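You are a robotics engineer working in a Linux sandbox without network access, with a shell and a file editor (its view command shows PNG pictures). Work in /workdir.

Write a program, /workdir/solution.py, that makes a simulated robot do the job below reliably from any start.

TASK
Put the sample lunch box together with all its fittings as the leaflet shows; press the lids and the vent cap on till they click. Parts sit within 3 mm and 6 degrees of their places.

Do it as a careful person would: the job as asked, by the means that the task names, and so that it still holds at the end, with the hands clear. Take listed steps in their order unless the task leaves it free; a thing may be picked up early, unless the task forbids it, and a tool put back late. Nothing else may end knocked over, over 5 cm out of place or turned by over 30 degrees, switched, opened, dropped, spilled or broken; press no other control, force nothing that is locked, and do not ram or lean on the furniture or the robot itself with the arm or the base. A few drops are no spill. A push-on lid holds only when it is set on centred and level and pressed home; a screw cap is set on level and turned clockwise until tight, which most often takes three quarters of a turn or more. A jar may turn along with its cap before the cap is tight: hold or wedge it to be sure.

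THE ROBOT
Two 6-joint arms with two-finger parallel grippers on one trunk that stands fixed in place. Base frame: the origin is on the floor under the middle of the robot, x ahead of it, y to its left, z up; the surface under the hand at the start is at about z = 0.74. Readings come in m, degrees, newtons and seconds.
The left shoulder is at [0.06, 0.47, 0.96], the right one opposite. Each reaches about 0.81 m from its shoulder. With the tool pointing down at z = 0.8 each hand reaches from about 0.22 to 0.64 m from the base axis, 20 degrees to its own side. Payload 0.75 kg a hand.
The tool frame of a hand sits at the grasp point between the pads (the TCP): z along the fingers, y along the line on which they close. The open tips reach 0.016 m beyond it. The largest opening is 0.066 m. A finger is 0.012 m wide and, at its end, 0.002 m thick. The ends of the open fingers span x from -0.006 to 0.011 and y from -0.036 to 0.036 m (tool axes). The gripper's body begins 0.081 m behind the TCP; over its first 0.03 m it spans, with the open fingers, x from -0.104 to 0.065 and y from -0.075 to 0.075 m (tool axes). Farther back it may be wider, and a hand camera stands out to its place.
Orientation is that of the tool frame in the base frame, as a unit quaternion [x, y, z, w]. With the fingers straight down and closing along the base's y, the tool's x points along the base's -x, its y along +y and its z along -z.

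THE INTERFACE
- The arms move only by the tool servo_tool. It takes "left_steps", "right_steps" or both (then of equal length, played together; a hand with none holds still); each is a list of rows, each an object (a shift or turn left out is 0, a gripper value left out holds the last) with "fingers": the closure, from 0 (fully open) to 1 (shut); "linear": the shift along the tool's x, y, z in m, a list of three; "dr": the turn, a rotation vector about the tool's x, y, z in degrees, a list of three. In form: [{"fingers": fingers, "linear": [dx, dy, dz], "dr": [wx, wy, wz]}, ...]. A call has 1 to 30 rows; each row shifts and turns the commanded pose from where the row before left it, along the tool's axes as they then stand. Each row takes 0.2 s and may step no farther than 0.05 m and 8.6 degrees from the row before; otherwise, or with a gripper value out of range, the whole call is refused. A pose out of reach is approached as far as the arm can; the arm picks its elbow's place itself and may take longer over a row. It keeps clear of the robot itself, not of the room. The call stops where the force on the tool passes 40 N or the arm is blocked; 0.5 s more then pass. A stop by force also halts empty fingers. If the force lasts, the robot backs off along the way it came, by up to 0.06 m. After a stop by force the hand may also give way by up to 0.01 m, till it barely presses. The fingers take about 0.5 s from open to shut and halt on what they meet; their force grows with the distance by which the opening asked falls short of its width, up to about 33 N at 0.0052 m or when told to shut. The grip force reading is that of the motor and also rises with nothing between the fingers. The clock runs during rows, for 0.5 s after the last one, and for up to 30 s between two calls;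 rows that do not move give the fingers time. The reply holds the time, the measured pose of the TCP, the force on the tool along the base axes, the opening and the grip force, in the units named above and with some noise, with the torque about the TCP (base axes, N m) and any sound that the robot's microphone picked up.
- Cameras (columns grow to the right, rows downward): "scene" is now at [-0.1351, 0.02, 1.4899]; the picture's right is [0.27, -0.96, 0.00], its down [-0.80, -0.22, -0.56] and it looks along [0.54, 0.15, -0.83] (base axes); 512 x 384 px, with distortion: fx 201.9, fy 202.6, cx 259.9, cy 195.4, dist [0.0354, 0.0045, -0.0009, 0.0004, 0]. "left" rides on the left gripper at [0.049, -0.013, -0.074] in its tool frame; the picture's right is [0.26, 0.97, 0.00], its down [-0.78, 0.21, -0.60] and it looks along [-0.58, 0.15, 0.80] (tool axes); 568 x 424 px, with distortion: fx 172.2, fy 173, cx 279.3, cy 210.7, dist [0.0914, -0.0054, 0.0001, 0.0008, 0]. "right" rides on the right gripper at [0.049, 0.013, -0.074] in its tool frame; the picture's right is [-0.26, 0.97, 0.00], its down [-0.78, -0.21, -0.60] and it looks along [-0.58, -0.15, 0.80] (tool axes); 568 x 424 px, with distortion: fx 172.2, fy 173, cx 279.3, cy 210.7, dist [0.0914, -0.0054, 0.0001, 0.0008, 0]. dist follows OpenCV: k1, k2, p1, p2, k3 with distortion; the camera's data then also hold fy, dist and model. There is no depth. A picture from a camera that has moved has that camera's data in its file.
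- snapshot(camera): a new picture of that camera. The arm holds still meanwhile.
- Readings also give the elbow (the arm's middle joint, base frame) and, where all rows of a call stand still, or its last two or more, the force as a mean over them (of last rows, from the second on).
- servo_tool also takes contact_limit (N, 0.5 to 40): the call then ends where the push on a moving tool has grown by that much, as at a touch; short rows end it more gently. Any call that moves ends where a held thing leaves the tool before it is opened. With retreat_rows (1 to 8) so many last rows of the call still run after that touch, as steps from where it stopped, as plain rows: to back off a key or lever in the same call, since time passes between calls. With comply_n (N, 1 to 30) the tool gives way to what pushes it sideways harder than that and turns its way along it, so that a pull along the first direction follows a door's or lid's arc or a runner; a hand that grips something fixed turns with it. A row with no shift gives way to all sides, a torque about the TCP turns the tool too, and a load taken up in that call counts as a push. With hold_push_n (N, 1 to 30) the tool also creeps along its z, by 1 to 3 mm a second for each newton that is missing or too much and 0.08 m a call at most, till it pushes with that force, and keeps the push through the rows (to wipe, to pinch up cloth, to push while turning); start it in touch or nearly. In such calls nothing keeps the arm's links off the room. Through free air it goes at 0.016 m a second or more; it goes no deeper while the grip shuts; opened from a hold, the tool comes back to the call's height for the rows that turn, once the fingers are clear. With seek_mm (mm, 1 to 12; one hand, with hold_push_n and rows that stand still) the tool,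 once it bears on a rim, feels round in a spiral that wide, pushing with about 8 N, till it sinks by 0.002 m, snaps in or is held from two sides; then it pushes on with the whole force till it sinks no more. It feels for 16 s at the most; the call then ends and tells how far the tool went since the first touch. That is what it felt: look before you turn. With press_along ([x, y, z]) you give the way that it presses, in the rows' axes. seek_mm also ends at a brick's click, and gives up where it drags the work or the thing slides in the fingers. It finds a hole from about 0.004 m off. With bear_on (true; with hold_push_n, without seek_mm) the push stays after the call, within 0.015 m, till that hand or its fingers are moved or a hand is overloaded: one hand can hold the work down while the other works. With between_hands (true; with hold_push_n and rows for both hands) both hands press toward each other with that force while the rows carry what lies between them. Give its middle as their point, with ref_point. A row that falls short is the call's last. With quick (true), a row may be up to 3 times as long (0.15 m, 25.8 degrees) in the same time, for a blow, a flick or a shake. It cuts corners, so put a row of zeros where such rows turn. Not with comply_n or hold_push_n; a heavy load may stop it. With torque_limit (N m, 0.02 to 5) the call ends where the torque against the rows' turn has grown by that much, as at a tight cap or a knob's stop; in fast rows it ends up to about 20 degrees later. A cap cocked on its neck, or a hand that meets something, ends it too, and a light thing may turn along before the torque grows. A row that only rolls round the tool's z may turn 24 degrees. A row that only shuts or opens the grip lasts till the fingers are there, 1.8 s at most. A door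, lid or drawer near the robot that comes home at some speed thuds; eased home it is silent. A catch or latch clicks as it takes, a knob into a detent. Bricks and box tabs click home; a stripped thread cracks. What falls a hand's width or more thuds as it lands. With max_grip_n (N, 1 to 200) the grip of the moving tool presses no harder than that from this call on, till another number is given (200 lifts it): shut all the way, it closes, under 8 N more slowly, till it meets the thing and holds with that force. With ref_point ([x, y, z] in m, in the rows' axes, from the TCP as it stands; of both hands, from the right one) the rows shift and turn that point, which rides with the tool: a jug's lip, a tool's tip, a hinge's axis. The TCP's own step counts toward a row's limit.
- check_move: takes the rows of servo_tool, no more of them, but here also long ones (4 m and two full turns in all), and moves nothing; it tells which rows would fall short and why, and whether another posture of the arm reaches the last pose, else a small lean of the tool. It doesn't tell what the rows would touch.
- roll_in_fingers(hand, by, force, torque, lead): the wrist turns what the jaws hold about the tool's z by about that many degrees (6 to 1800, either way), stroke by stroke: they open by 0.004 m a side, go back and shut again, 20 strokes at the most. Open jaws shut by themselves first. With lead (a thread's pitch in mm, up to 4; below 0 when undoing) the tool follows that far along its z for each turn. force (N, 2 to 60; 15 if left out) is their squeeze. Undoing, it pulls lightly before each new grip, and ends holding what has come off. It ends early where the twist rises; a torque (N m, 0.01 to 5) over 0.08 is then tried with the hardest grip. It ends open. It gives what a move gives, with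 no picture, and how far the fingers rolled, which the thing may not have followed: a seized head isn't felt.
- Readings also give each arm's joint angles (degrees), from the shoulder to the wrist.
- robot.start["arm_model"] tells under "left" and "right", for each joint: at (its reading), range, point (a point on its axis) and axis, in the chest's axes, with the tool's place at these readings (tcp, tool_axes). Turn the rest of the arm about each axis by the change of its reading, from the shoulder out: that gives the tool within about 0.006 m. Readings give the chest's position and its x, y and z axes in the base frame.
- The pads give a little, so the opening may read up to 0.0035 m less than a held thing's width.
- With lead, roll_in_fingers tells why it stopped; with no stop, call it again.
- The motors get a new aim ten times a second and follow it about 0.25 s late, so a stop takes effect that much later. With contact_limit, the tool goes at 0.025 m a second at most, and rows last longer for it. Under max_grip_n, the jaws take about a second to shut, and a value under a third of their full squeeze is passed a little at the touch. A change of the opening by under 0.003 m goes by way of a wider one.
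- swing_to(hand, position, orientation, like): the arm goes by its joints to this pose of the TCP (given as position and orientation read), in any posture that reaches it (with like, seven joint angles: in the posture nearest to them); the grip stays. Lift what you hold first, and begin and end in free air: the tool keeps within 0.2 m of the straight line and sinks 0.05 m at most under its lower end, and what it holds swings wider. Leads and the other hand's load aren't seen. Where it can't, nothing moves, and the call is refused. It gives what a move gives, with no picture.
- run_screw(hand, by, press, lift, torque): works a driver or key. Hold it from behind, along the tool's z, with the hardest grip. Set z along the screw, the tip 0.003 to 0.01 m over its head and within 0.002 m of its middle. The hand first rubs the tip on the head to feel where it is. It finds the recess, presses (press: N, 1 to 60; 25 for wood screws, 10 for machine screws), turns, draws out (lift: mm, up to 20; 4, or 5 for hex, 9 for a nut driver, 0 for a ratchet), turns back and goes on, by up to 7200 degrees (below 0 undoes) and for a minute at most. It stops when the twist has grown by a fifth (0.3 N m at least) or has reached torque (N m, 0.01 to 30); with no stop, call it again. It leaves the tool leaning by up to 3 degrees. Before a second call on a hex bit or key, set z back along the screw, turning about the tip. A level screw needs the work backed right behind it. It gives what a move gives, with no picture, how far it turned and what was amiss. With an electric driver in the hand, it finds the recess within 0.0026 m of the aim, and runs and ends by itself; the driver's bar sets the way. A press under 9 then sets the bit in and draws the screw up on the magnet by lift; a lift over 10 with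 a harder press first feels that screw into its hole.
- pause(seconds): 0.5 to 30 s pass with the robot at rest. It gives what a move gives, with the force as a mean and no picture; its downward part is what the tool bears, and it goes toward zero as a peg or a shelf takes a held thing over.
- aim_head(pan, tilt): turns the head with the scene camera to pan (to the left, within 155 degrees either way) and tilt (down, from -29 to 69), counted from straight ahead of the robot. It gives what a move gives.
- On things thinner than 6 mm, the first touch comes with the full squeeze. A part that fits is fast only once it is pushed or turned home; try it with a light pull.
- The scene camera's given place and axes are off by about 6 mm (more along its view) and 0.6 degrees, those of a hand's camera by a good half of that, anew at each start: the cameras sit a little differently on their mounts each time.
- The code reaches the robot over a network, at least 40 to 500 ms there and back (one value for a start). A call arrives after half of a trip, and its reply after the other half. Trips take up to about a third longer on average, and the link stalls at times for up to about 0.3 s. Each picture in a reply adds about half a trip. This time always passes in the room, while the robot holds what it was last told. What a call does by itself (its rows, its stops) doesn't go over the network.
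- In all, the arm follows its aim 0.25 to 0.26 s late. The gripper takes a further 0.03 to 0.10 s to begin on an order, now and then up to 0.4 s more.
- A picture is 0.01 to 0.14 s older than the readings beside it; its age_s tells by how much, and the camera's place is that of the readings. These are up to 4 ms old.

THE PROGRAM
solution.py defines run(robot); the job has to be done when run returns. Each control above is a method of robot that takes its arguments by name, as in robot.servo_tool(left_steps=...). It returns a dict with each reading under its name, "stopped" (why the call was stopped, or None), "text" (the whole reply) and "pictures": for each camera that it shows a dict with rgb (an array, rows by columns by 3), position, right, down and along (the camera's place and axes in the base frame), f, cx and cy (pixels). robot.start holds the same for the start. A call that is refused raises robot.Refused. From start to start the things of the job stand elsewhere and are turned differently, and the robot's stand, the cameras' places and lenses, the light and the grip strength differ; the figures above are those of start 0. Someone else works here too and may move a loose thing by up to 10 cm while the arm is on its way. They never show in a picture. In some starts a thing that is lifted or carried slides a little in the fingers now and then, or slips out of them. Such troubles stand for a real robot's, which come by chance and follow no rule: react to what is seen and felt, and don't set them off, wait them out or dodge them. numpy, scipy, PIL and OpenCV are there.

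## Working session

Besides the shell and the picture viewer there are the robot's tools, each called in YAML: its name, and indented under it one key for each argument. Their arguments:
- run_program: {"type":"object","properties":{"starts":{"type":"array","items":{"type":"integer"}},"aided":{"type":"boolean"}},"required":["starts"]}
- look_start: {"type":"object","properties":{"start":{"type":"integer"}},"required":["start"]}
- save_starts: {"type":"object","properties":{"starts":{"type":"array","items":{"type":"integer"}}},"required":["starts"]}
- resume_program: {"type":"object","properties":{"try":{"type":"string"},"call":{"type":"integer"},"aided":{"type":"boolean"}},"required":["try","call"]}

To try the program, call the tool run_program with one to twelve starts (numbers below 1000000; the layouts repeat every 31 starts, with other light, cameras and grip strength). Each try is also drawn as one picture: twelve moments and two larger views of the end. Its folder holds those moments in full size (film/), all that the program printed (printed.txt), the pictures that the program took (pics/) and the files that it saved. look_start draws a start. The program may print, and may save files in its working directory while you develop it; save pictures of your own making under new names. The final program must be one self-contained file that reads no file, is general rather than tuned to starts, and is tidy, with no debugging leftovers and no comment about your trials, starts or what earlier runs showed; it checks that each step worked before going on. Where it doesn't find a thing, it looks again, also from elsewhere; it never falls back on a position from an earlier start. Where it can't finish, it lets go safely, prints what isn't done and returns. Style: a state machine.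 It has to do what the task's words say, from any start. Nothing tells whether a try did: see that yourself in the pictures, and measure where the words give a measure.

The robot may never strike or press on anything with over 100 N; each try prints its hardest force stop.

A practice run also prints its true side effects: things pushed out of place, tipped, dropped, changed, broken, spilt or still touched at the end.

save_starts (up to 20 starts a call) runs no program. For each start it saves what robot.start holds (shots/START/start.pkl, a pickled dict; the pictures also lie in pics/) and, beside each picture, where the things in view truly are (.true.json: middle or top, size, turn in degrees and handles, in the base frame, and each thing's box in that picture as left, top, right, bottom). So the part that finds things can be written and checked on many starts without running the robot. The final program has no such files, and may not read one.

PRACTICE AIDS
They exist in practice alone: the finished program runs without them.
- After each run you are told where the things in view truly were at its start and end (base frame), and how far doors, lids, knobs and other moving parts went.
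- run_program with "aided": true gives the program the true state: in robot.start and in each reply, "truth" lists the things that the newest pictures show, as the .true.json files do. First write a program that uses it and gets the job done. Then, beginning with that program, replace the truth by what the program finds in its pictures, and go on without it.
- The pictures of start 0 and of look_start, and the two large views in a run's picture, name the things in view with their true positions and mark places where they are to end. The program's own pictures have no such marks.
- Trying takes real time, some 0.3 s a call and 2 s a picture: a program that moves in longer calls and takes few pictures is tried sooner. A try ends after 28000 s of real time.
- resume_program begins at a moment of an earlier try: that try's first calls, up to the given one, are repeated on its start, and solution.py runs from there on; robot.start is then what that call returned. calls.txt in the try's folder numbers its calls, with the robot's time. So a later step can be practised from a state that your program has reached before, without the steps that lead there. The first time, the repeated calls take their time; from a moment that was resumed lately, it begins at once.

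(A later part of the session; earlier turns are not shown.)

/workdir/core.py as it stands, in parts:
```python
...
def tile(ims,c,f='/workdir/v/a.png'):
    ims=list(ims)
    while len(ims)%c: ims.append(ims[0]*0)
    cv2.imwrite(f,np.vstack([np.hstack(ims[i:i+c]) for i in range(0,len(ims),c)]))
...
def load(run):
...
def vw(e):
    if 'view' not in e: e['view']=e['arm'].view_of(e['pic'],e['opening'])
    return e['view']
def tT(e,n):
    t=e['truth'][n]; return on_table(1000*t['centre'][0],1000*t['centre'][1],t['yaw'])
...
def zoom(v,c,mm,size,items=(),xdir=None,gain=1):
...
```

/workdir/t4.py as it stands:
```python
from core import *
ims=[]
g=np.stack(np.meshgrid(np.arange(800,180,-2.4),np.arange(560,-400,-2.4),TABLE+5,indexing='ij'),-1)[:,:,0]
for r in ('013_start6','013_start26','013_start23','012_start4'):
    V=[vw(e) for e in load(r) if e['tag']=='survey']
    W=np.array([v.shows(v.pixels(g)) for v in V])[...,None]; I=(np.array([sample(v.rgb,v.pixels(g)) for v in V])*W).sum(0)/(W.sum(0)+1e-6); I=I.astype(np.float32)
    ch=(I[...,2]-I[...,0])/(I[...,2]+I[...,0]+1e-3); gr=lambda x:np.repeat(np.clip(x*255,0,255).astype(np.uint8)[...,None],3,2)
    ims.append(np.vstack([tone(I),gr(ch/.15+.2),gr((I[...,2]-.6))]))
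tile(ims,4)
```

```bash
cd /workdir && cat src/h_calibration.py src/i_planning.py src/j_bench.py src/k_finding.py
```

```text
# ---------------------------------------------------------------- calibration

class Calibration:
    """A Kalman filter for the arms' joint offsets and camera mounts, and for the box's place."""

    def __init__(self, arms, box):
        self.arms, self.box, self.first_pose = arms, box, box.pose
        joints, mount, flange = (1.2, 0.7, 0.7, 2.5, 1.0, 2.5), (2.6, 2.6, 4.2, 0.35, 0.35, 0.35), (0.7, 0.7, 0.7)
        self.covariance = spread(*2 * (joints + mount + flange), 20, 20, 5)
        self.state = np.zeros(len(self.covariance))

    def apply(self, state):
        for arm, own in zip(self.arms, state[:-3].reshape(2, -1)):
            arm.offsets, arm.mount, arm.flange = own[:6], arm.given_mount @ from_twist(own[6:12]), shift(*own[12:])
        if self.first_pose is not None:
            self.box.pose = self.first_pose @ shift(*state[-3:-1]) @ spin(Z, state[-1])

    def absorb(self, arm, matcher, place, wobble):
        """Learns from where a picture shows a shape that the state puts at place()."""
        def seen(state):
            self.apply(state)
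            return inverse(arm.pose @ arm.mount) @ place()

        varied = [seen(self.state + 0.01 * step) for step in np.eye(len(self.state))]
        expected = seen(self.state)
        slopes = np.stack([to_twist(inverse(expected) @ pose) / 0.01 for pose in varied], 1)
        doubt = slopes @ self.covariance @ slopes.T + wobble
        guess = matcher.view.pose @ expected
        fit = matcher.fit(guess, doubt)
        if fit.support < 0.5 or fit.count < 60:
            return False
        gain = self.covariance @ slopes.T @ np.linalg.inv(doubt)
        self.state = self.state + gain @ to_twist(inverse(guess) @ fit.pose)
        self.covariance = self.covariance - gain @ (doubt - fit.covariance) @ gain.T
        self.apply(self.state)
        return True

    def absorb_fingers(self, arm, view):
        matcher = Matcher(View(view.picture, view.pose, view.tint), fingers_shape(arm.opening))
        return self.absorb(arm, matcher, lambda: arm.pose, spread(0.1, 0.1, 0.15, 0.1, 0.1, 0.1))

    def absorb_box(self, arm, view):
        wobble = spread(0.3, 0.3, 0.3, 0.15, 0.15, 0.1)
        return self.absorb(arm, Matcher(view, self.box.shape), lambda: self.box.pose, wobble)


# ---------------------------------------------------------------- planning

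RISE = 70.0
CRAMP = np.array([np.inf, 25, 14, 0, 5, 0, 0, 0])
Hold = namedtuple("Hold", "pose turn width opening")


def strain(arm, tools, *others):
    """How awkward tool poses are for an arm that must also get straight to the other poses."""
    first, cost = arm.angles_for(tools), 0
    for angles in (first, *map(arm.angles_for, others)):
        margin = arm.linkage.margin(angles)
        fine = (margin > 0) & (abs(angles - first).max(-1) < 70)
        cost = cost + np.where(fine, np.maximum(20 - margin, 0) ** 2 / 60, np.inf)
    return cost


class Reach:
    """What each grasp costs an arm that holds a thing at a pose, in the best of the thing's turns."""

    def __init__(self, arm, room, thing, pose, grasps=None):
        self.grasps = grasps = grasps or thing.grasps
        tools = pose @ thing.turns[:, None] @ np.array([grasp.pose for grasp in grasps])
        costs = strain(arm, tools, shift(z=RISE) @ tools) + np.where(tools[..., 2, 2] < -0.45, 0, np.inf)
        widths, clearances = np.array([grasp.width for grasp in grasps]), np.zeros(costs.shape, int)
        for width in set(widths):
            chosen = np.isfinite(costs) & (widths == width)
            clearances[chosen] = room.clearance(tools[chosen], hand_points(width + 3))
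        costs += CRAMP[clearances] + [grasp.cost / 2 for grasp in grasps]
        best = costs.argmin(0), np.arange(len(widths))
        self.costs, self.turns, self.clearances = costs[best], thing.turns[best[0]], clearances[best]

    def hold(self, index):
        grasp, turned = self.grasps[index], self.turns[index]
        return Hold(turned @ grasp.pose, turned, grasp.width, min(grasp.width + 3 + self.clearances[index], WIDEST))


# ---------------------------------------------------------------- the bench

TRUNK = Shape("black", [block((100, 181), (-520, 580), (0, 115))])
LEAFLETS = Shape("white", [block((0, 300), (-520, 580), (0, 255))])

# How far a thing may be from where it is thought to be: shifts in mm, then turns in degrees.
ROUGHLY, CLOSELY = (5, 5, 0.7, 0.4, 0.4, 5), (1.2, 1.2, 0.5, 0.25, 0.25, 1)
SLID, GRIPPED = (4, 0.3, 4, 2, 8, 1), (1.2, 0.25, 1.2, 0.8, 2, 0.5)


class Bench:
    """What is known of the things on the table."""

    def __init__(self):
        self.box, self.holder, self.rack = Thing("box", box_shape()), divider_holder(), numeral_rack()
        self.parts = fittings(self.box)
        self.things = [self.box, self.holder, self.rack, *self.parts]
        self.back = 660.0

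    def known(self, *but):
        return [thing for thing in self.things if thing.local is not None and thing not in but]

    def room(self, *but):
        standing = [(thing.bulk, thing.pose) for thing in self.known(*but) if not isinstance(thing.carrier, Arm)]
        return Room(standing + [(TRUNK, on_table(0, 0)), (LEAFLETS, on_table(self.back, 0))])

    def matcher(self, view, thing):
        return Matcher(view, thing.shape, [(other.shape, other.pose) for other in self.known(thing)])

    def refit(self, view, thing, doubt):
        """Corrects a thing's pose by a picture; False if the picture doesn't show it there."""
        guess = on_table(*thing.pose[:2, 3], heading(thing.pose[:3, 0])) if thing is self.box else thing.pose
        pivot = thing.carrier.pose @ shift(*TIP) if isinstance(thing.carrier, Arm) else shift(*thing.middle)
        frame = adjoint(inverse(guess) @ pivot)
        fit = self.matcher(view, thing).fit(guess, frame @ spread(*doubt) @ frame.T)
        if fit.support < 0.42 or fit.count < 12:
            return False
        thing.pose = fit.pose
        return True


# ---------------------------------------------------------------- finding things

def table_tint(views):
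    """The commonest colour on the middle of the table, in the camera's own values."""
    grid = np.stack(np.meshgrid(np.arange(330, 640, 5), np.arange(-260, 330, 5), TABLE), -1).reshape(-1, 3)
    values = []
    for view in views:
        pixels = view.pixels(grid)
        values += list(sample(cv2.blur(view.rgb, (3, 3)), pixels)[view.shows(pixels)] * view.tint)
    values = np.array(values)
    values = values[values.mean(1) > 0.75 * np.percentile(values.mean(1), 80)]
    tint = max(values[::len(values) // 60], key=lambda value: (angle_between(values, value) < 1.2).sum())
    for _ in range(2):
        tint = np.median(values[angle_between(values, tint) < 1.5], axis=0)
    return tint


class Finder:
    """Finds things by their colour and footprint in views that are laid onto the table."""

    CELL = 2.0
    GRID = np.stack(np.meshgrid(np.arange(130, 830, CELL), np.arange(-480, 600, CELL), TABLE, indexing="ij"), -1)[:, :, 0]
    Sighting = namedtuple("Sighting", "merit thing pose")

    def __init__(self, bench, views):
        self.bench, self.views, self.likeness = bench, views, {}

    def bare_table(self):
        """The cells in which some view shows the table's top."""
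        bare = np.zeros(self.GRID.shape[:2], bool)
        for view in self.views:
            pixels = view.pixels(self.GRID)
            rgb = sample(cv2.blur(view.rgb, (3, 3)), pixels)
            bare |= view.shows(pixels) & (angle_between(rgb, np.ones(3)) < 2) & (rgb.mean(-1) > 0.5)
        return bare

    def layer(self, colour, height):
        """How much of a colour the views show at a height above each cell, apart from known things."""
        total, count = np.zeros((2, *self.GRID.shape[:2]), np.float32)
        for view in self.views:
            if (view, colour) not in self.likeness:
                self.likeness[view, colour] = view.likeness(colour)
            image = self.likeness[view, colour]
            for thing in self.bench.known():
                if thing.shape.colour == colour:
                    image = image * (1 - view.silhouette(thing.shape, thing.pose, 1))
            pixels = view.pixels(self.GRID + height * Z)
            weight = view.shows(pixels) * unit(view.pose[:3, 3] - self.GRID)[..., 2] ** 3
            total, count = total + weight * sample(image, pixels), count + weight
        return (total / (count + 0.05)).astype(np.float32)

    def stencil(self, shape, pose):
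        """Weights that sum to 1 inside a footprint and to -1 in a band around it."""
        half = int((shape.radius + 16) / self.CELL)
        inside = np.zeros((4 * (2 * half + 1),) * 2, np.uint8)
        for solid in shape.solids:
            corners = 4 * (carry(pose, solid.corners)[:, 1::-1] / self.CELL + half) + 2
            cv2.fillConvexPoly(inside, cv2.convexHull(corners.astype(np.int32)), 1)
        away = cv2.distanceTransform(1 - inside, cv2.DIST_L2, 3) * self.CELL / 4
        band = (away > 1.5) & (away < 8)
        weights = (inside / inside.sum() - band / band.sum()).astype(np.float32)
        return 16 * cv2.resize(weights, None, fx=0.25, fy=0.25, interpolation=cv2.INTER_AREA)

    def candidates(self, thing, lie, count):
        """The places that best match the footprint of a thing that lies in one way."""
        height = max(thing.shape.solids, key=lambda solid: solid.hull.volume).corners @ lie[2, :3] + lie[2, 3]
        layer = self.layer(thing.shape.colour, height.max())
        yaws = [0] if len(thing.turns) > 2 and abs(lie[2, 2]) > 0.9 else np.arange(0, 180, 4)
        scores = np.array([cv2.filter2D(layer, -1, self.stencil(thing.shape, spin(Z, yaw) @ lie)) for yaw in yaws])
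        best = scores.max(0)
        for _ in range(count):
            cell = np.unravel_index(best.argmax(), best.shape)
            if best[cell] > 0.12:
                yield best[cell], on_table(*self.GRID[cell][:2], yaws[scores[(slice(None), *cell)].argmax()])
            best[norm(self.GRID - self.GRID[cell], axis=-1) < max(0.6 * thing.shape.radius, 25)] = 0

    def confirm(self, thing, pose):
        """Fits a thing in the views that show it best: their mean support and the pose."""
        matchers = [self.bench.matcher(view, thing) for view in self.views]
        counts = [len(matcher.visible(pose)[0]) for matcher in matchers]
        frame = adjoint(inverse(pose) @ shift(*carry(pose, thing.shape.middle)))
        covariance, supports = frame @ spread(2.5, 2.5, *thing.unevenness, 2.5) @ frame.T, []
        for index in np.argsort(counts)[:-4:-1]:
            if counts[index] >= max(10, 0.5 * max(counts)):
                fit = matchers[index].fit(pose, covariance)
                pose, covariance = fit.pose, fit.covariance + frame @ spread(0.8, 0.8, 0.2, 0.1, 0.1, 0.3) @ frame.T
                supports.append(fit.support)
        return np.mean(supports or [0]), pose

    def sightings(self, thing):
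        places = [(score, place, lie) for lie in thing.lies for score, place in self.candidates(thing, lie, 3)]
        for score, place, lie in places:
            if score > 0.55 * max(place[0] for place in places):
                for turned in TWOFOLD[:1 + (len(thing.turns) == 1 or abs(lie[2, 2]) < 0.5)]:
                    support, pose = self.confirm(thing, place @ turned @ lie)
                    if support > 0.3:
                        yield self.Sighting(support + score - 0.15 * (lie is not SAME) * thing.stands, thing, pose)

    def find(self, things):
        """Gives each of the things the best place that no other of them explains better."""
        for thing in things:
            thing.carrier = thing.local = None
        found = [sighting for thing in things for sighting in self.sightings(thing)]
        for merit, thing, pose in sorted(found, key=lambda sighting: -sighting.merit):
            middle = carry(pose, thing.shape.middle)
            if thing.local is None and merit > 0.75 and not any(
                    other.shape.colour == thing.shape.colour and norm((other.middle - middle)[:2]) < 22
                    for other in things if other.local is not None):
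                thing.pose = pose
        return found
```

```bash
cd /workdir && cat src/m_hands.py exp/common.py exp/t4.py
```

```text
# ---------------------------------------------------------------- handling

class Hands:
    """What the two arms do with things."""

    DETOURS = [(out, up) for out in (0, 12, 25) for up in (0, 5, 10, 16, 24, 34)]

    def __init__(self, arms, bench):
        self.arms, self.bench = arms, bench

    def other(self, arm):
        return self.arms[arm is self.arms[0]]

    @staticmethod
    def home(arm):
        return arm.angles_for(shift(330, 470 * arm.outward, 1030) @ DOWN)

    @staticmethod
    def hull(arm, opening=None):
        """Points on a hand and on its load, in the tool frame."""
        points = hand_points(max(arm.opening, opening or 0))
        return points if arm.load is None else np.r_[points, carry(arm.load.local, arm.load.shape.edges[::3, 0])]

    def park(self, arm):
        if abs(arm.angles - self.home(arm)).max() > 10:
            self.travel(arm, self.home(arm))

    def go(self, arm, angles, opening=None):
        """Takes one arm somewhere, with the other out of its way."""
        self.park(self.other(arm))
        self.travel(arm, angles, opening)

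    def travel(self, arm, goal, opening=None):
        """Goes by the joints, in an arch that clears the things on the table and the other hand."""
        if not arm.anchored:
            arm.swing(arm.angles)
        room, hull, other, start = self.bench.room(), self.hull(arm, opening), self.other(arm), arm.angles
        neighbour = cKDTree(carry(other.pose, self.hull(other)))

        def path(shares, out, up):
            arch = np.sin(np.pi * shares)[:, None] * (out * arm.outward, -up, 0.6 * up, 0, 0.4 * up, 0)
            return np.clip(start + shares[:, None] * (goal - start) + arch, Linkage.LOW - 1, Linkage.HIGH + 1)

        shares = np.linspace(0, 1, int(abs(goal - start).max() / 3) + 12)[1:-1]
        for detour in sorted(self.DETOURS, key=sum):
            poses = np.array([arm.pose_at(angles) for angles in path(shares, *detour)])
            sunk = np.array([shift(z=-22 * np.sin(np.pi * share)) @ pose for share, pose in zip(shares, poses)])
            if room.clearance(sunk, hull).min() > 0 and all(
                    neighbour.query(carry(pose, hull[::3]), distance_upper_bound=25)[0].min() > 25 for pose in poses):
                speed = abs(np.diff(path(shares, *detour), axis=0)).max(0) * len(shares)
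                arm.follow(path(eased(int(max(speed / (4.5, 4, 5, 7, 7, 7))) + 2), *detour), opening)
                return
        raise Trouble(f"the {arm.side} arm finds no free way")

    def close_on(self, arm, thing, hold, way=Z):
        """From where it sees the thing, the hand closes in against the direction `way` and grips it."""
        def above(height):
            return shift(*height * way) @ thing.pose @ hold.pose

        near = carry(inverse(hold.pose), thing.shape.edges[:, 0]) - TIP
        hover = min((near[abs(near[:, 0]) < 25] @ (way @ above(0)[:3, :3])).max(initial=0) + 12, 40)
        arm.line(above(hover), opening=min(hold.width + 30, WIDEST))
        if not self.bench.refit(arm.look(), thing, CLOSELY):
            raise Lost(thing)
        arm.line(above(hover), opening=hold.opening)
        arm.settle(above(hover), way, 1.0)
        arm.line(above(0), 8)
        if arm.miss(above(0), way)[1] > 1.2:
            arm.line(above(-0.5), 8)
        if arm.miss(above(0), way)[1] > 4:
            raise Trouble(f"the fingers don't get down to the {thing.name}")
        arm.grip(0)
        slid = to_twist(inverse(arm.pose) @ above(0)) * (1, 0, 1, 1, 1, 0)
        thing.ride(arm, arm.pose @ from_twist(slid) @ inverse(hold.pose))
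        arm.load, arm.load_width = thing, hold.width
        self.feel_load(arm)

    def pick(self, arm, thing, hold):
        self.close_on(arm, thing, hold)
        arm.line(shift(z=RISE) @ arm.pose, 14)
        self.feel_load(arm)

    def feel_load(self, arm):
        if not max(arm.load_width - 5, 0.4) < arm.opening < arm.load_width + 3:
            raise Lost(arm.load)

    def see_load(self, arm, view):
        self.feel_load(arm)
        return self.bench.refit(view, arm.load, GRIPPED) or self.bench.refit(view, arm.load, SLID)

    def let_go(self, arm, opening, carrier=None):
        arm.load.ride(carrier, arm.load.pose)
        arm.load = None
        arm.grip(opening)

    def insert(self, arm, hold):
        """Sets the load into its seat."""
        thing, bench = arm.load, self.bench

        def above(height):
            return shift(z=height) @ thing.goal @ hold.turn @ inverse(thing.local)

        self.go(arm, arm.angles_for(above(max(RISE, thing.lead + 30))))
        view = arm.look()
        self.see_load(arm, view)
        bench.refit(view, bench.box, ROUGHLY)
        for attempt in range(4):
            arm.line(above(thing.lead + 6), 14)
            view = arm.look()
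            self.see_load(arm, view)
            bench.refit(view, bench.box, CLOSELY)
            arm.settle(above(thing.lead + 5), within=0.5)
            if self.lower(arm, above, thing.lead):
                return
        raise Trouble(f"the {thing.name} doesn't go into its place")

    def lower(self, arm, above, lead):
        for height in [*np.arange(lead - 8, 4, -13), -2]:
            arm.line(above(height), 6)
            if arm.miss(above(max(height, 0)))[1] > 3.5 and not arm.load.snaps:
                return False
        return True

np.set_printoptions(precision=1,suppress=True,linewidth=170)
import pickle,types,time,traceback
NAMES={'orange pot':'orange sauce pot','purple pot':'purple sauce pot','spoon':'thick spoon','fork':'thick fork','box lid':'lunch box lid','box':'sample lunch box','numeral rack':'numeral holder'}
LOG=[]; G=types.SimpleNamespace(t=0,out=None,tag='',truth={},fresh={},reply=None)
def P(*a):
    if G.out is None: G.out=open('out.txt','w')
    print('%.0f'%G.t,*[('%.2f'%x if isinstance(x,float) else x) for x in a],file=G.out,flush=True)
class Rec:
    def __init__(s,robot):
        s.r=robot; s.start=robot.start; s.Refused=robot.Refused; G.truth={t['name']:t for t in robot.start.get('truth',[])}
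    def __getattr__(s,n):
        def f(**k):
            r=getattr(s.r,n)(**k); G.t=r.get('time',G.t)
            if n=='snapshot': G.fresh={t['name']:t for t in r.get('truth',[])}; G.truth={**G.truth,**G.fresh}
            else:
                G.reply=r
                for l in r['text'].split('\n'):
                    if not l.startswith(('time','left','right','chest','head','stops so far')): P('   TEXT',l[:260])
            return r
        return f
def TT(n): t=G.truth[NAMES.get(n,n)]; return on_table(1000*t['centre'][0],1000*t['centre'][1],t['yaw'])
def wrapm(cls,name):
    def deco(f):
        old=getattr(cls,name); setattr(cls,name,lambda *a,**k:f(old,*a,**k))
    return deco
@wrapm(Arm,'look')
def _(old,a):
    v=old(a); pic=dict(v.picture); pic['rgb']=cv2.imencode('.png',np.asarray(pic['rgb'],np.uint8))[1]
    LOG.append(dict(h=a.side,tag=G.tag,t=G.t,pic=pic,opening=a.opening,truth=G.truth,fresh=list(G.fresh),fits=[])); return v
@wrapm(Matcher,'fit')
def _(old,m,g,c):
    G.fit=old(m,g,c); G.guess=g; G.cov=c; return G.fit
@wrapm(Bench,'refit')
def _(old,b,v,t,d,*r):
    poses={x.name:x.pose for x in b.known()}; ok=old(b,v,t,d,*r); f=G.fit; tr=G.fresh.get(NAMES.get(t.name,t.name))
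    LOG[-1]['fits'].append(dict(name=t.name,guess=G.guess,cov=G.cov,pose=f.pose,support=f.support,poses=poses,ok=ok))
    dm=carry(f.pose,t.shape.middle)-carry(G.guess,t.shape.middle)
    P('  fit#%d'%(len(LOG)-1),t.name,'ok' if ok else 'FAIL',float(f.support),f.count,'d',np.r_[dm,turn_vector(f.pose[:3,:3]@G.guess[:3,:3].T)],*(['err',carry(f.pose,t.shape.middle)-1000*np.array(tr['centre']),'tilt',tr['tilt']] if tr else []))
    return ok
@wrapm(Arm,'line')
def _(old,a,g,*r,**k):
    z=a.pose[2,3]; old(a,g,*r,**k); P('    line dz %.0f miss'%(g[2,3]-z),carry(a.pose,TIP)-carry(g,TIP),'w %.1f'%a.opening)
@wrapm(Arm,'grip')
def _(old,a,w):
    old(a,w); P('    grip',float(w),'->',a.opening,G.reply[a.side+'_grip_force'])
def save(robot,arms):
    st=dict(robot.start); st['pictures']={k:{**p,'rgb':None} for k,p in st.get('pictures',{}).items()}
    pickle.dump(dict(log=LOG,start=st,cal={a.side:(a.offsets,a.mount,a.tint,a.flange) for a in arms}),open('log.pkl','wb'))
def rel(n):
    t=G.truth[NAMES.get(n,n)]; b=TT('box'); return carry(inverse(b),1000*np.array(t['centre'])),wrap(t['yaw']-heading(b[:3,0])),t['tilt'],1000*np.array(t['foot_top_z'])-740
def prepare(robot):
    arms=[Arm(robot,'left'),Arm(robot,'right')]; B=Bench(); H=Hands(arms,B); box=B.box; box.pose=TT('box'); B.back=box.pose[0,3]+235
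    C=Calibration(arms,box)
    for a in arms: a.swing(H.home(a))
    for a in arms[::-1]:
        G.tag='survey'
        for x,tilt,w in ((320,-3,66),(420,5,66),(510,14,66)):
            H.go(a,a.angles_for(shift(x,20+180*a.outward,1025)@spin(Y,180-tilt)@spin(Z,15*a.outward)),w); v=a.look(); C.absorb_fingers(a,v)
        G.tag='box'
        for r4,r6,d,w in ((0,0,220,66),(-30,-65,200,66),(30,-130,200,50),(0,0,160,66),(30,65,200,40),(-30,130,200,66)):
            q,c=viewpoint(a,B.room(),box.pose[:3,3]+30*Z,d,lambda q,s:abs(q[:,3]-r4)*.5+abs(q[:,5]-r6)*.5+angle_between(s,-Z)*.7+np.maximum(50-q[:,2],0))
            H.go(a,q,w); v=a.look(); f=C.absorb_fingers(a,v); ok=C.absorb_box(a,v); P('cal',a.side,f,ok,float(G.fit.support),a.offsets,a.flange[:3,3],box.pose[:3,3]-TT('box')[:3,3])
    for t in B.things[1:]:
        if t is B.rack: t.pose=on_table(*TT('two numeral')[:2,3]+(80,-28))
        else: t.pose=TT(t.name)
    g=B.parts[0]; z=G.truth[g.name]['centre'][2]
    g.pose=g.pose@(g.lies[2] if z<.752 else shift(z=5*(z>.76))); B.parts[1].pose=B.parts[1].pose@shift(z=5)
    return arms,B,H
def run(robot):
    robot=Rec(robot); arms,B,H=prepare(robot); L,R=arms
    try:
        g=B.parts[0]; G.tag='ribs'; ax=g.pose[:3,0]; ay=np.cross(Z,ax)
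        for want in (-Z,-Z+.8*ax,-Z-.8*ax,-Z+.7*ax+.7*ay,-Z-.7*ax-.7*ay):
            q,c=viewpoint(L,B.room(),g.middle,140,lambda q,s:2*angle_between(s,want)); H.go(L,q,66); L.look()
        for p in B.parts[1:]:
            G.tag=p.name; room=B.room(p); p.pose=TT(p.name)@shift(z=5*(p is B.parts[1])); best=None
            for a in arms:
                A,D=Reach(a,room,p,p.pose),Reach(a,room,p,p.goal); c=A.costs+D.costs
                if best is None or c.min()<best[0]: best=c.min(),a,A.hold(c.argmin()),D.hold(c.argmin())
            c,a,h1,h2=best; P('PART',p.name,a.side,float(c),h1.opening,h2.opening,'tilt',float(angle_between(h1.pose[:3,2],-Z)))
            if c>1e5: continue
            try:
                H.go(a,a.angles_for(shift(z=RISE)@p.pose@h1.pose),66)
                if not B.refit(a.look(),p,ROUGHLY): raise Lost(p)
                H.pick(a,p,h1); H.insert(a,h2)
                if p.snaps:
                    for F in (12,18,24,30,35):
                        n=a.clicks; z=a.pose[:3,3]; a.push(F); a.look(); P('push',F,a.pose[:3,3]-z,a.clicks-n,rel(p.name))
                        if a.clicks>n: break
                H.let_go(a,h2.opening,p.base); p.pose=p.goal
            except Trouble as e:
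                P('TROUBLE',e)
                if a.load: H.let_go(a,h2.opening)
            a.line(shift(z=RISE)@a.pose); a.grip(66); v=a.look(); B.refit(v,B.box,ROUGHLY); B.refit(v,p,CLOSELY); P('RESULT',p.name,rel(p.name))
    except Exception: P(traceback.format_exc())
    save(robot,arms)
```

View /workdir/start0/pics/000_scene.png

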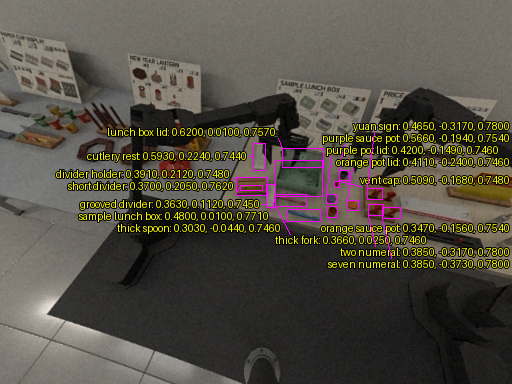

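```bash
cd /workdir && cat det.py show.py tab.py; ls shots/0 shots/0/pics runs/013_start3 | head -40
```

```text
from core import *
import multiprocessing as mp
def one(r):
    L=[e for e in load(r) if e['tag']=='survey'][:6]; t0=time.time(); o=r+'\n'
    for h in('left','right'):
        E=[e for e in L if e['h']==h]; E[0]['arm'].tint=table_tint([e['arm'].view_of(e['pic'],66) for e in E])
    B=Bench(); F=Finder(B,[vw(e) for e in L]); T=L[-1]['truth']
    found=F.find([B.box])+F.find([B.holder,B.rack])+F.find(B.parts)
    for t in B.things:
        tr=T.get(NAMES.get(t.name,'numeral holder'))
        if tr is None: continue
        c=1000*np.array(tr['centre']); S=[s for s in found if s.thing is t]
        def wrong(p): return norm((carry(p,t.shape.middle)-c)[:2])>8 or abs(abs(p[2,2])-abs(np.cos(np.radians(tr['tilt']))))>.5 or (t.name in('spoon','fork') and abs(wrap(heading(p[:3,0])-tr['yaw']))>20)
        good=max([s.merit for s in S if not wrong(s.pose)],default=0); bad=max([s.merit for s in S if wrong(s.pose)],default=0)
        if t.local is None or wrong(t.pose) or good<bad+.1 or good<.95 or norm(t.middle-c)>6: o+='   %s %s good %.2f bad %.2f %s\n'%(t.name,'MISSING' if t.local is None else 'WRONG' if wrong(t.pose) else '',good,bad,t.middle-c if t.local is not None else '')
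    return o+'   %.0fs'%(time.time()-t0)
cv2.setNumThreads(1)
with mp.Pool(2) as p:
    for o in p.imap(one,[f.split('/')[1] for a in sys.argv[1:] for f in sorted(glob.glob(f'runs/{a}*/log.pkl'))]): print(o)
# show.py run idx[,idx..] [mm] : fits of the pictures; mm>0 zooms on the first fit
from core import *
ims=[]
args=sys.argv[1:]; mm=float(args.pop()) if len(args)%2 else 0
for run,ii in zip(args[::2],args[1::2]):
  L=load(run)
  for i in map(int,ii.split(',')):
    e=L[i]; v=vw(e); B=Bench(); S={t.name:t.shape for t in B.things}
    items=[(S[f['name']],f['pose'],[(S[n],p) for n,p in f['poses'].items() if n!=f['name']]) for f in e['fits']]
    im=zoom(v,carry(items[0][1],items[0][0].middle),mm,(420,360),items) if mm and items else draw(v,items,1.25)
    cv2.putText(im,'%s #%d '%(run,i)+' '.join('%s %.2f'%(f['name'][:9],f['support']) for f in e['fits']),(3,12),0,.4,(0,255,0)); ims.append(im)
tile(ims,min(len(ims),4 if mm else 2))
import json,glob,collections
L={}
for s in range(31):
    T={}
    for f in glob.glob(f'shots/{s}/pics/*.true.json'):
        for t in json.load(open(f))['things']:
            T[t['name']]=t
    L[s]=T
names=collections.Counter(n for s in L for n in L[s])
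print(names)
for n in names:
    if names[n]<25 or 'numeral' in n or 'yuan' in n: continue
    print(n)
    for s in L:
        if n in L[s]:
            t=L[s][n]; print('  ',s,t['centre'],t['size'],t['yaw'],t['tilt'],t['foot_top_z'],{k:v for k,v in t.items() if k not in('name','centre','size','yaw','tilt','foot_top_z','box')} or '')
runs/013_start3:
calls.txt
film
film.png
log.pkl
out.txt
pics
printed.txt
solution.py

shots/0:
pics
start.pkl

shots/0/pics:
000_left.json
000_left.png
000_left.true.json
000_right.json
000_right.png
000_right.true.json
000_scene.json
000_scene.png
000_scene.true.json
```

```bash
cd /workdir && cat core.py; python3 - <<'E'
import json,glob
for s in range(31):
    T={}
    for f in glob.glob(f'shots/{s}/pics/*.true.json'):
        for t in json.load(open(f))['things']: T[t['name']]=t
    def p(n):
        t=T.get(n)
        return '-' if not t else '(%d,%d y%d)'%(t['centre'][0]*1000,t['centre'][1]*1000,t['yaw'])
    g=T.get('grooved divider')
    print(s,'box',p('sample lunch box'),'lid',p('lunch box lid'),'gd',p('grooved divider'),g and g['tilt'],g and [round(1000*z-740) for z in g['foot_top_z']],'rest',p('cutlery rest'),'hold',p('divider holder'))
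E
```

```text
import glob,pickle
for f in sorted(glob.glob('/workdir/src/[a-y]_*.py')): exec(compile(open(f).read(),f,'exec'))
np.set_printoptions(precision=1,suppress=True,linewidth=170)
def camT(p):
    u,_,v=np.linalg.svd(np.array([p['right'],p['down'],p['along']],float).T); return pose_of(u@v,1000*np.array(p['position']))
def truthT(e,name):
    t=[t for t in e['truth'] if t['name']==name]
    return on_table(1000*t[0]['centre'][0],1000*t[0]['centre'][1],t[0]['yaw']) if t else None
def draw(view,items,scale=2,crop=None):
    im=view.rgb[...,::-1]*np.array([.92,1,1.04]); im=np.clip(255*(im/1.55)**0.8,0,255).astype(np.uint8)
    im=cv2.resize(im,None,fx=scale,fy=scale,interpolation=cv2.INTER_CUBIC); allp=[]
    for it in items:
        pts,px,n,k=Matcher(view,it[0],it[2] if len(it)>2 else ()).visible(it[1]); allp.append(px)
        for u,kk in zip((px+.5)*scale-.5,k): cv2.circle(im,tuple(np.round(u*16).astype(int)),14,[(0,0,255),(255,0,0),(0,255,255),(255,0,255)][kk],-1,cv2.LINE_AA,4)
    if crop:
        px=np.concatenate(allp) if allp else np.zeros((0,2)); c=(px.min(0)+px.max(0))/2*scale if len(px) else view.size*scale/2
        im=cv2.getRectSubPix(im,crop,(float(int(c[0])),float(int(c[1]))))
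    return im
def tile(ims,c,f='/workdir/v/a.png'):
    ims=list(ims)
    while len(ims)%c: ims.append(ims[0]*0)
    cv2.imwrite(f,np.vstack([np.hstack(ims[i:i+c]) for i in range(0,len(ims),c)]))
import types,sys,time
def load(run):
    D=pickle.load(open(glob.glob(f'/workdir/runs/{run}/log.pkl')[0],'rb')); r=types.SimpleNamespace(start=D['start']); arms={}
    for h,c in D['cal'].items():
        a=arms[h]=Arm(r,h); a.offsets,a.mount,a.tint=c[:3]
        if len(c)>3: a.flange=c[3]
    for e in D['log']:
        e['arm']=arms.get(e['h'])
        if e['pic']['rgb'].ndim<3: e['pic']['rgb']=cv2.imdecode(e['pic']['rgb'],1)
    return D['log']
def vw(e):
    if 'view' not in e: e['view']=e['arm'].view_of(e['pic'],e['opening'])
    return e['view']
def tT(e,n):
    t=e['truth'][n]; return on_table(1000*t['centre'][0],1000*t['centre'][1],t['yaw'])
def tone(rgb,gain=1): return np.clip(255*(np.clip(gain*rgb[...,::-1]*np.array([.92,1,1.04]),0,9)/1.55)**0.8,0,255).astype(np.uint8)
def zoom(v,c,mm,size,items=(),xdir=None,gain=1):
    eye=v.pose[:3,3]; z=unit(c-eye)
    x=unit(np.cross(z,Z)) if xdir is None else unit(xdir-z*(xdir@z))
    y=np.cross(z,x)
    if y[2]>0: x,y=-x,-y
    s=mm/size[0]; u,w=np.meshgrid((np.arange(size[0])-size[0]/2)*s,(np.arange(size[1])-size[1]/2)*s)
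    im=np.ascontiguousarray(tone(sample(v.rgb,v.pixels(c+u[...,None]*x+w[...,None]*y),cv2.INTER_CUBIC),gain))
    for it in items:
        pts,px,n,k=Matcher(v,it[0],it[2] if len(it)>2 else ()).visible(it[1]); P=carry(it[1],pts)-eye; P=P/(P@z)[:,None]*norm(c-eye)
        for p,kk in zip(P,k): cv2.circle(im,(int(16*(p@x/s+size[0]/2)),int(16*(p@y/s+size[1]/2))),12,[(0,0,255),(255,0,0),(0,255,255),(255,0,255)][kk],-1,cv2.LINE_AA,4)
    return im
import json
NAMES={'grooved divider':'grooved divider','short divider':'short divider','orange pot':'orange sauce pot','purple pot':'purple sauce pot','orange pot lid':'orange pot lid','purple pot lid':'purple pot lid','cutlery rest':'cutlery rest','spoon':'thick spoon','fork':'thick fork','box lid':'lunch box lid','vent cap':'vent cap','box':'sample lunch box','divider holder':'divider holder','numeral holder':'numeral holder'}
def shot_truth(s):
    d={}
    for f in glob.glob(f'/workdir/shots/{s}/pics/*.true.json'):
        j=json.load(open(f))
        for t in (j if isinstance(j,list) else j.get('things',j.get('truth'))): d[t['name']]=t
    return d
0 box (480,10 y-90) lid (620,10 y-90) gd (363,112 y-169) 81 [-2, 12] rest (593,224 y9) hold (391,212 y-72)
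1 box (480,110 y-90) lid (620,110 y-90) gd (444,304 y44) 90 [0, 9] rest (612,315 y127) hold -
2 box (472,-15 y-86) lid (620,10 y-90) gd (283,183 y-91) 90 [0, 9] rest (483,251 y-97) hold (370,201 y-97)
3 box (430,60 y-90) lid (570,60 y-90) gd (388,222 y171) 90 [0, 9] rest (565,290 y95) hold (278,275 y-89)
4 box (521,64 y-95) lid (670,60 y-90) gd (368,283 y-89) 59 [-5, 21] rest (637,321 y-64) hold (453,263 y-61)
5 box (476,-32 y-90) lid (638,-119 y-87) gd (522,132 y-38) 90 [0, 9] rest (600,243 y174) hold -
6 box (418,33 y-88) lid (567,83 y-90) gd (222,180 y-83) 90 [0, 9] rest (526,290 y122) hold -
7 box (469,26 y-89) lid (620,10 y-90) gd (515,278 y98) 90 [0, 9] rest (615,255 y-81) hold (330,172 y-86)
8 box (419,-8 y-91) lid (591,-38 y-91) gd (303,250 y96) 90 [0, 9] rest (565,231 y174) hold (373,193 y-90)
9 box (463,67 y-101) lid (620,60 y-90) gd (283,111 y87) 90 [0, 9] rest (558,281 y158) hold -
10 box (430,10 y-90) lid (570,10 y-90) gd (360,273 y147) 90 [0, 9] rest (539,248 y-78) hold -
11 box (424,125 y-93) lid (574,130 y-89) gd (376,332 y88) 0 [5, 40] rest (527,333 y146) hold (357,332 y-92)
12 box (469,2 y-93) lid (620,10 y-90) gd (555,143 y5) 90 [0, 9] rest (537,292 y58) hold (367,220 y-75)
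13 box (480,60 y-90) lid (645,62 y-90) gd (335,291 y-92) 90 [0, 9] rest (619,266 y138) hold -
14 box (480,10 y-90) lid (620,10 y-90) gd (640,242 y-120) 90 [0, 9] rest (501,280 y-65) hold (344,190 y-97)
15 box (410,-6 y-88) lid (583,10 y-91) gd (401,169 y83) 90 [0, 9] rest (545,162 y2) hold -
16 box (474,18 y-95) lid (640,14 y83) gd (518,264 y-14) 90 [0, 9] rest (532,186 y-2) hold (354,223 y-88)
17 box (413,103 y-88) lid (570,116 y-89) gd (226,86 y-96) 90 [0, 9] rest (530,324 y-95) hold (396,292 y-90)
18 box (530,160 y-90) lid (682,205 y-91) gd (563,454 y35) 90 [0, 9] rest (569,357 y-180) hold -
19 box (480,160 y-90) lid (620,160 y-90) gd (393,354 y103) 0 [5, 40] rest (504,380 y-109) hold (374,349 y-77)
20 box (468,41 y-87) lid (631,82 y-95) gd (449,290 y116) 90 [0, 9] rest (596,284 y-37) hold -
21 box (430,60 y-90) lid (587,83 y-89) gd (236,211 y-86) 90 [0, 9] rest (547,274 y-152) hold -
22 box (470,51 y-92) lid (620,60 y-90) gd (297,266 y103) 0 [0, 35] rest (524,332 y-31) hold -
23 box (417,14 y-88) lid (573,-4 y-94) gd (388,222 y114) 0 [5, 40] rest (507,218 y87) hold (371,214 y-66)
24 box (510,83 y-96) lid (670,60 y-90) gd (329,264 y91) 90 [0, 9] rest (637,322 y69) hold (415,271 y-90)
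25 box (480,10 y-90) lid (620,10 y-90) gd (366,198 y78) 0 [5, 40] rest (550,268 y43) hold (347,202 y-102)
26 box (415,10 y-91) lid (570,10 y-90) gd (424,230 y72) 0 [0, 35] rest (564,245 y33) hold (294,210 y-98)
27 box (464,50 y-90) lid (621,78 y-95) gd (482,283 y-85) 90 [0, 9] rest (614,299 y128) hold (353,264 y-96)
28 box (480,10 y-90) lid (620,10 y-90) gd (426,286 y-37) 90 [0, 9] rest (608,214 y31) hold -
29 box (480,60 y-90) lid (620,60 y-90) gd (275,260 y95) 90 [0, 9] rest (550,277 y-140) hold (368,257 y-91)
30 box (430,60 y-90) lid (588,-20 y-94) gd (323,227 y86) 0 [5, 40] rest (489,273 y160) hold -
```

View /workdir/runs/013_start3/film.png

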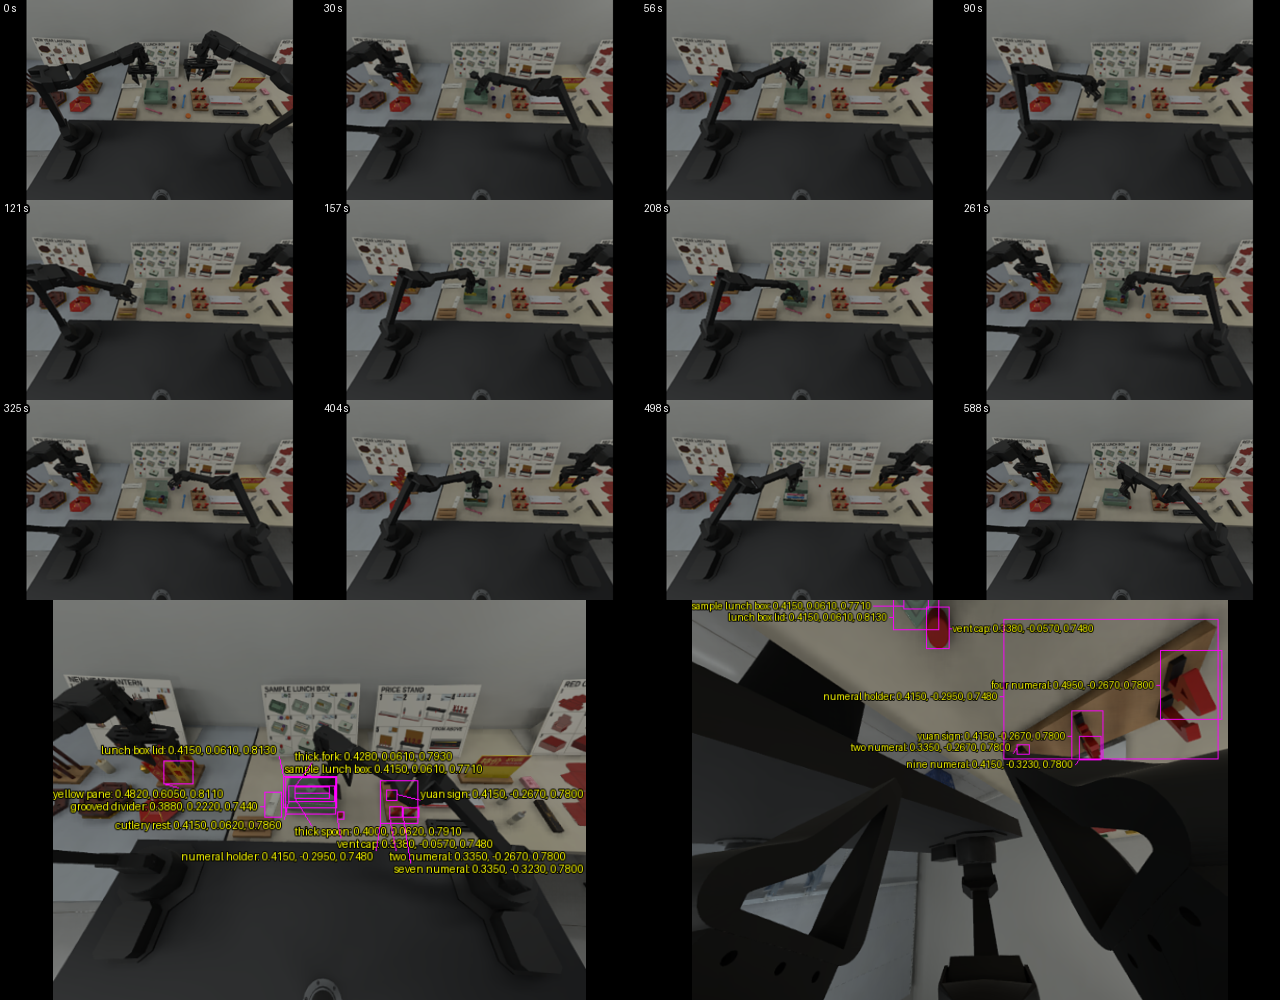

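```bash
cd /workdir && cat > t.py <<'E'
from core import *
L=load('013_start3'); E=[e for e in L if e['tag']=='box']
b=tT(E[0],'sample lunch box')
tile([zoom(vw(E[i]),b[:3,3]+25*Z,250,(600,420),xdir=-Y) for i in (3,9)],2)
E
python3 t.py
```

```text
(no output)
```

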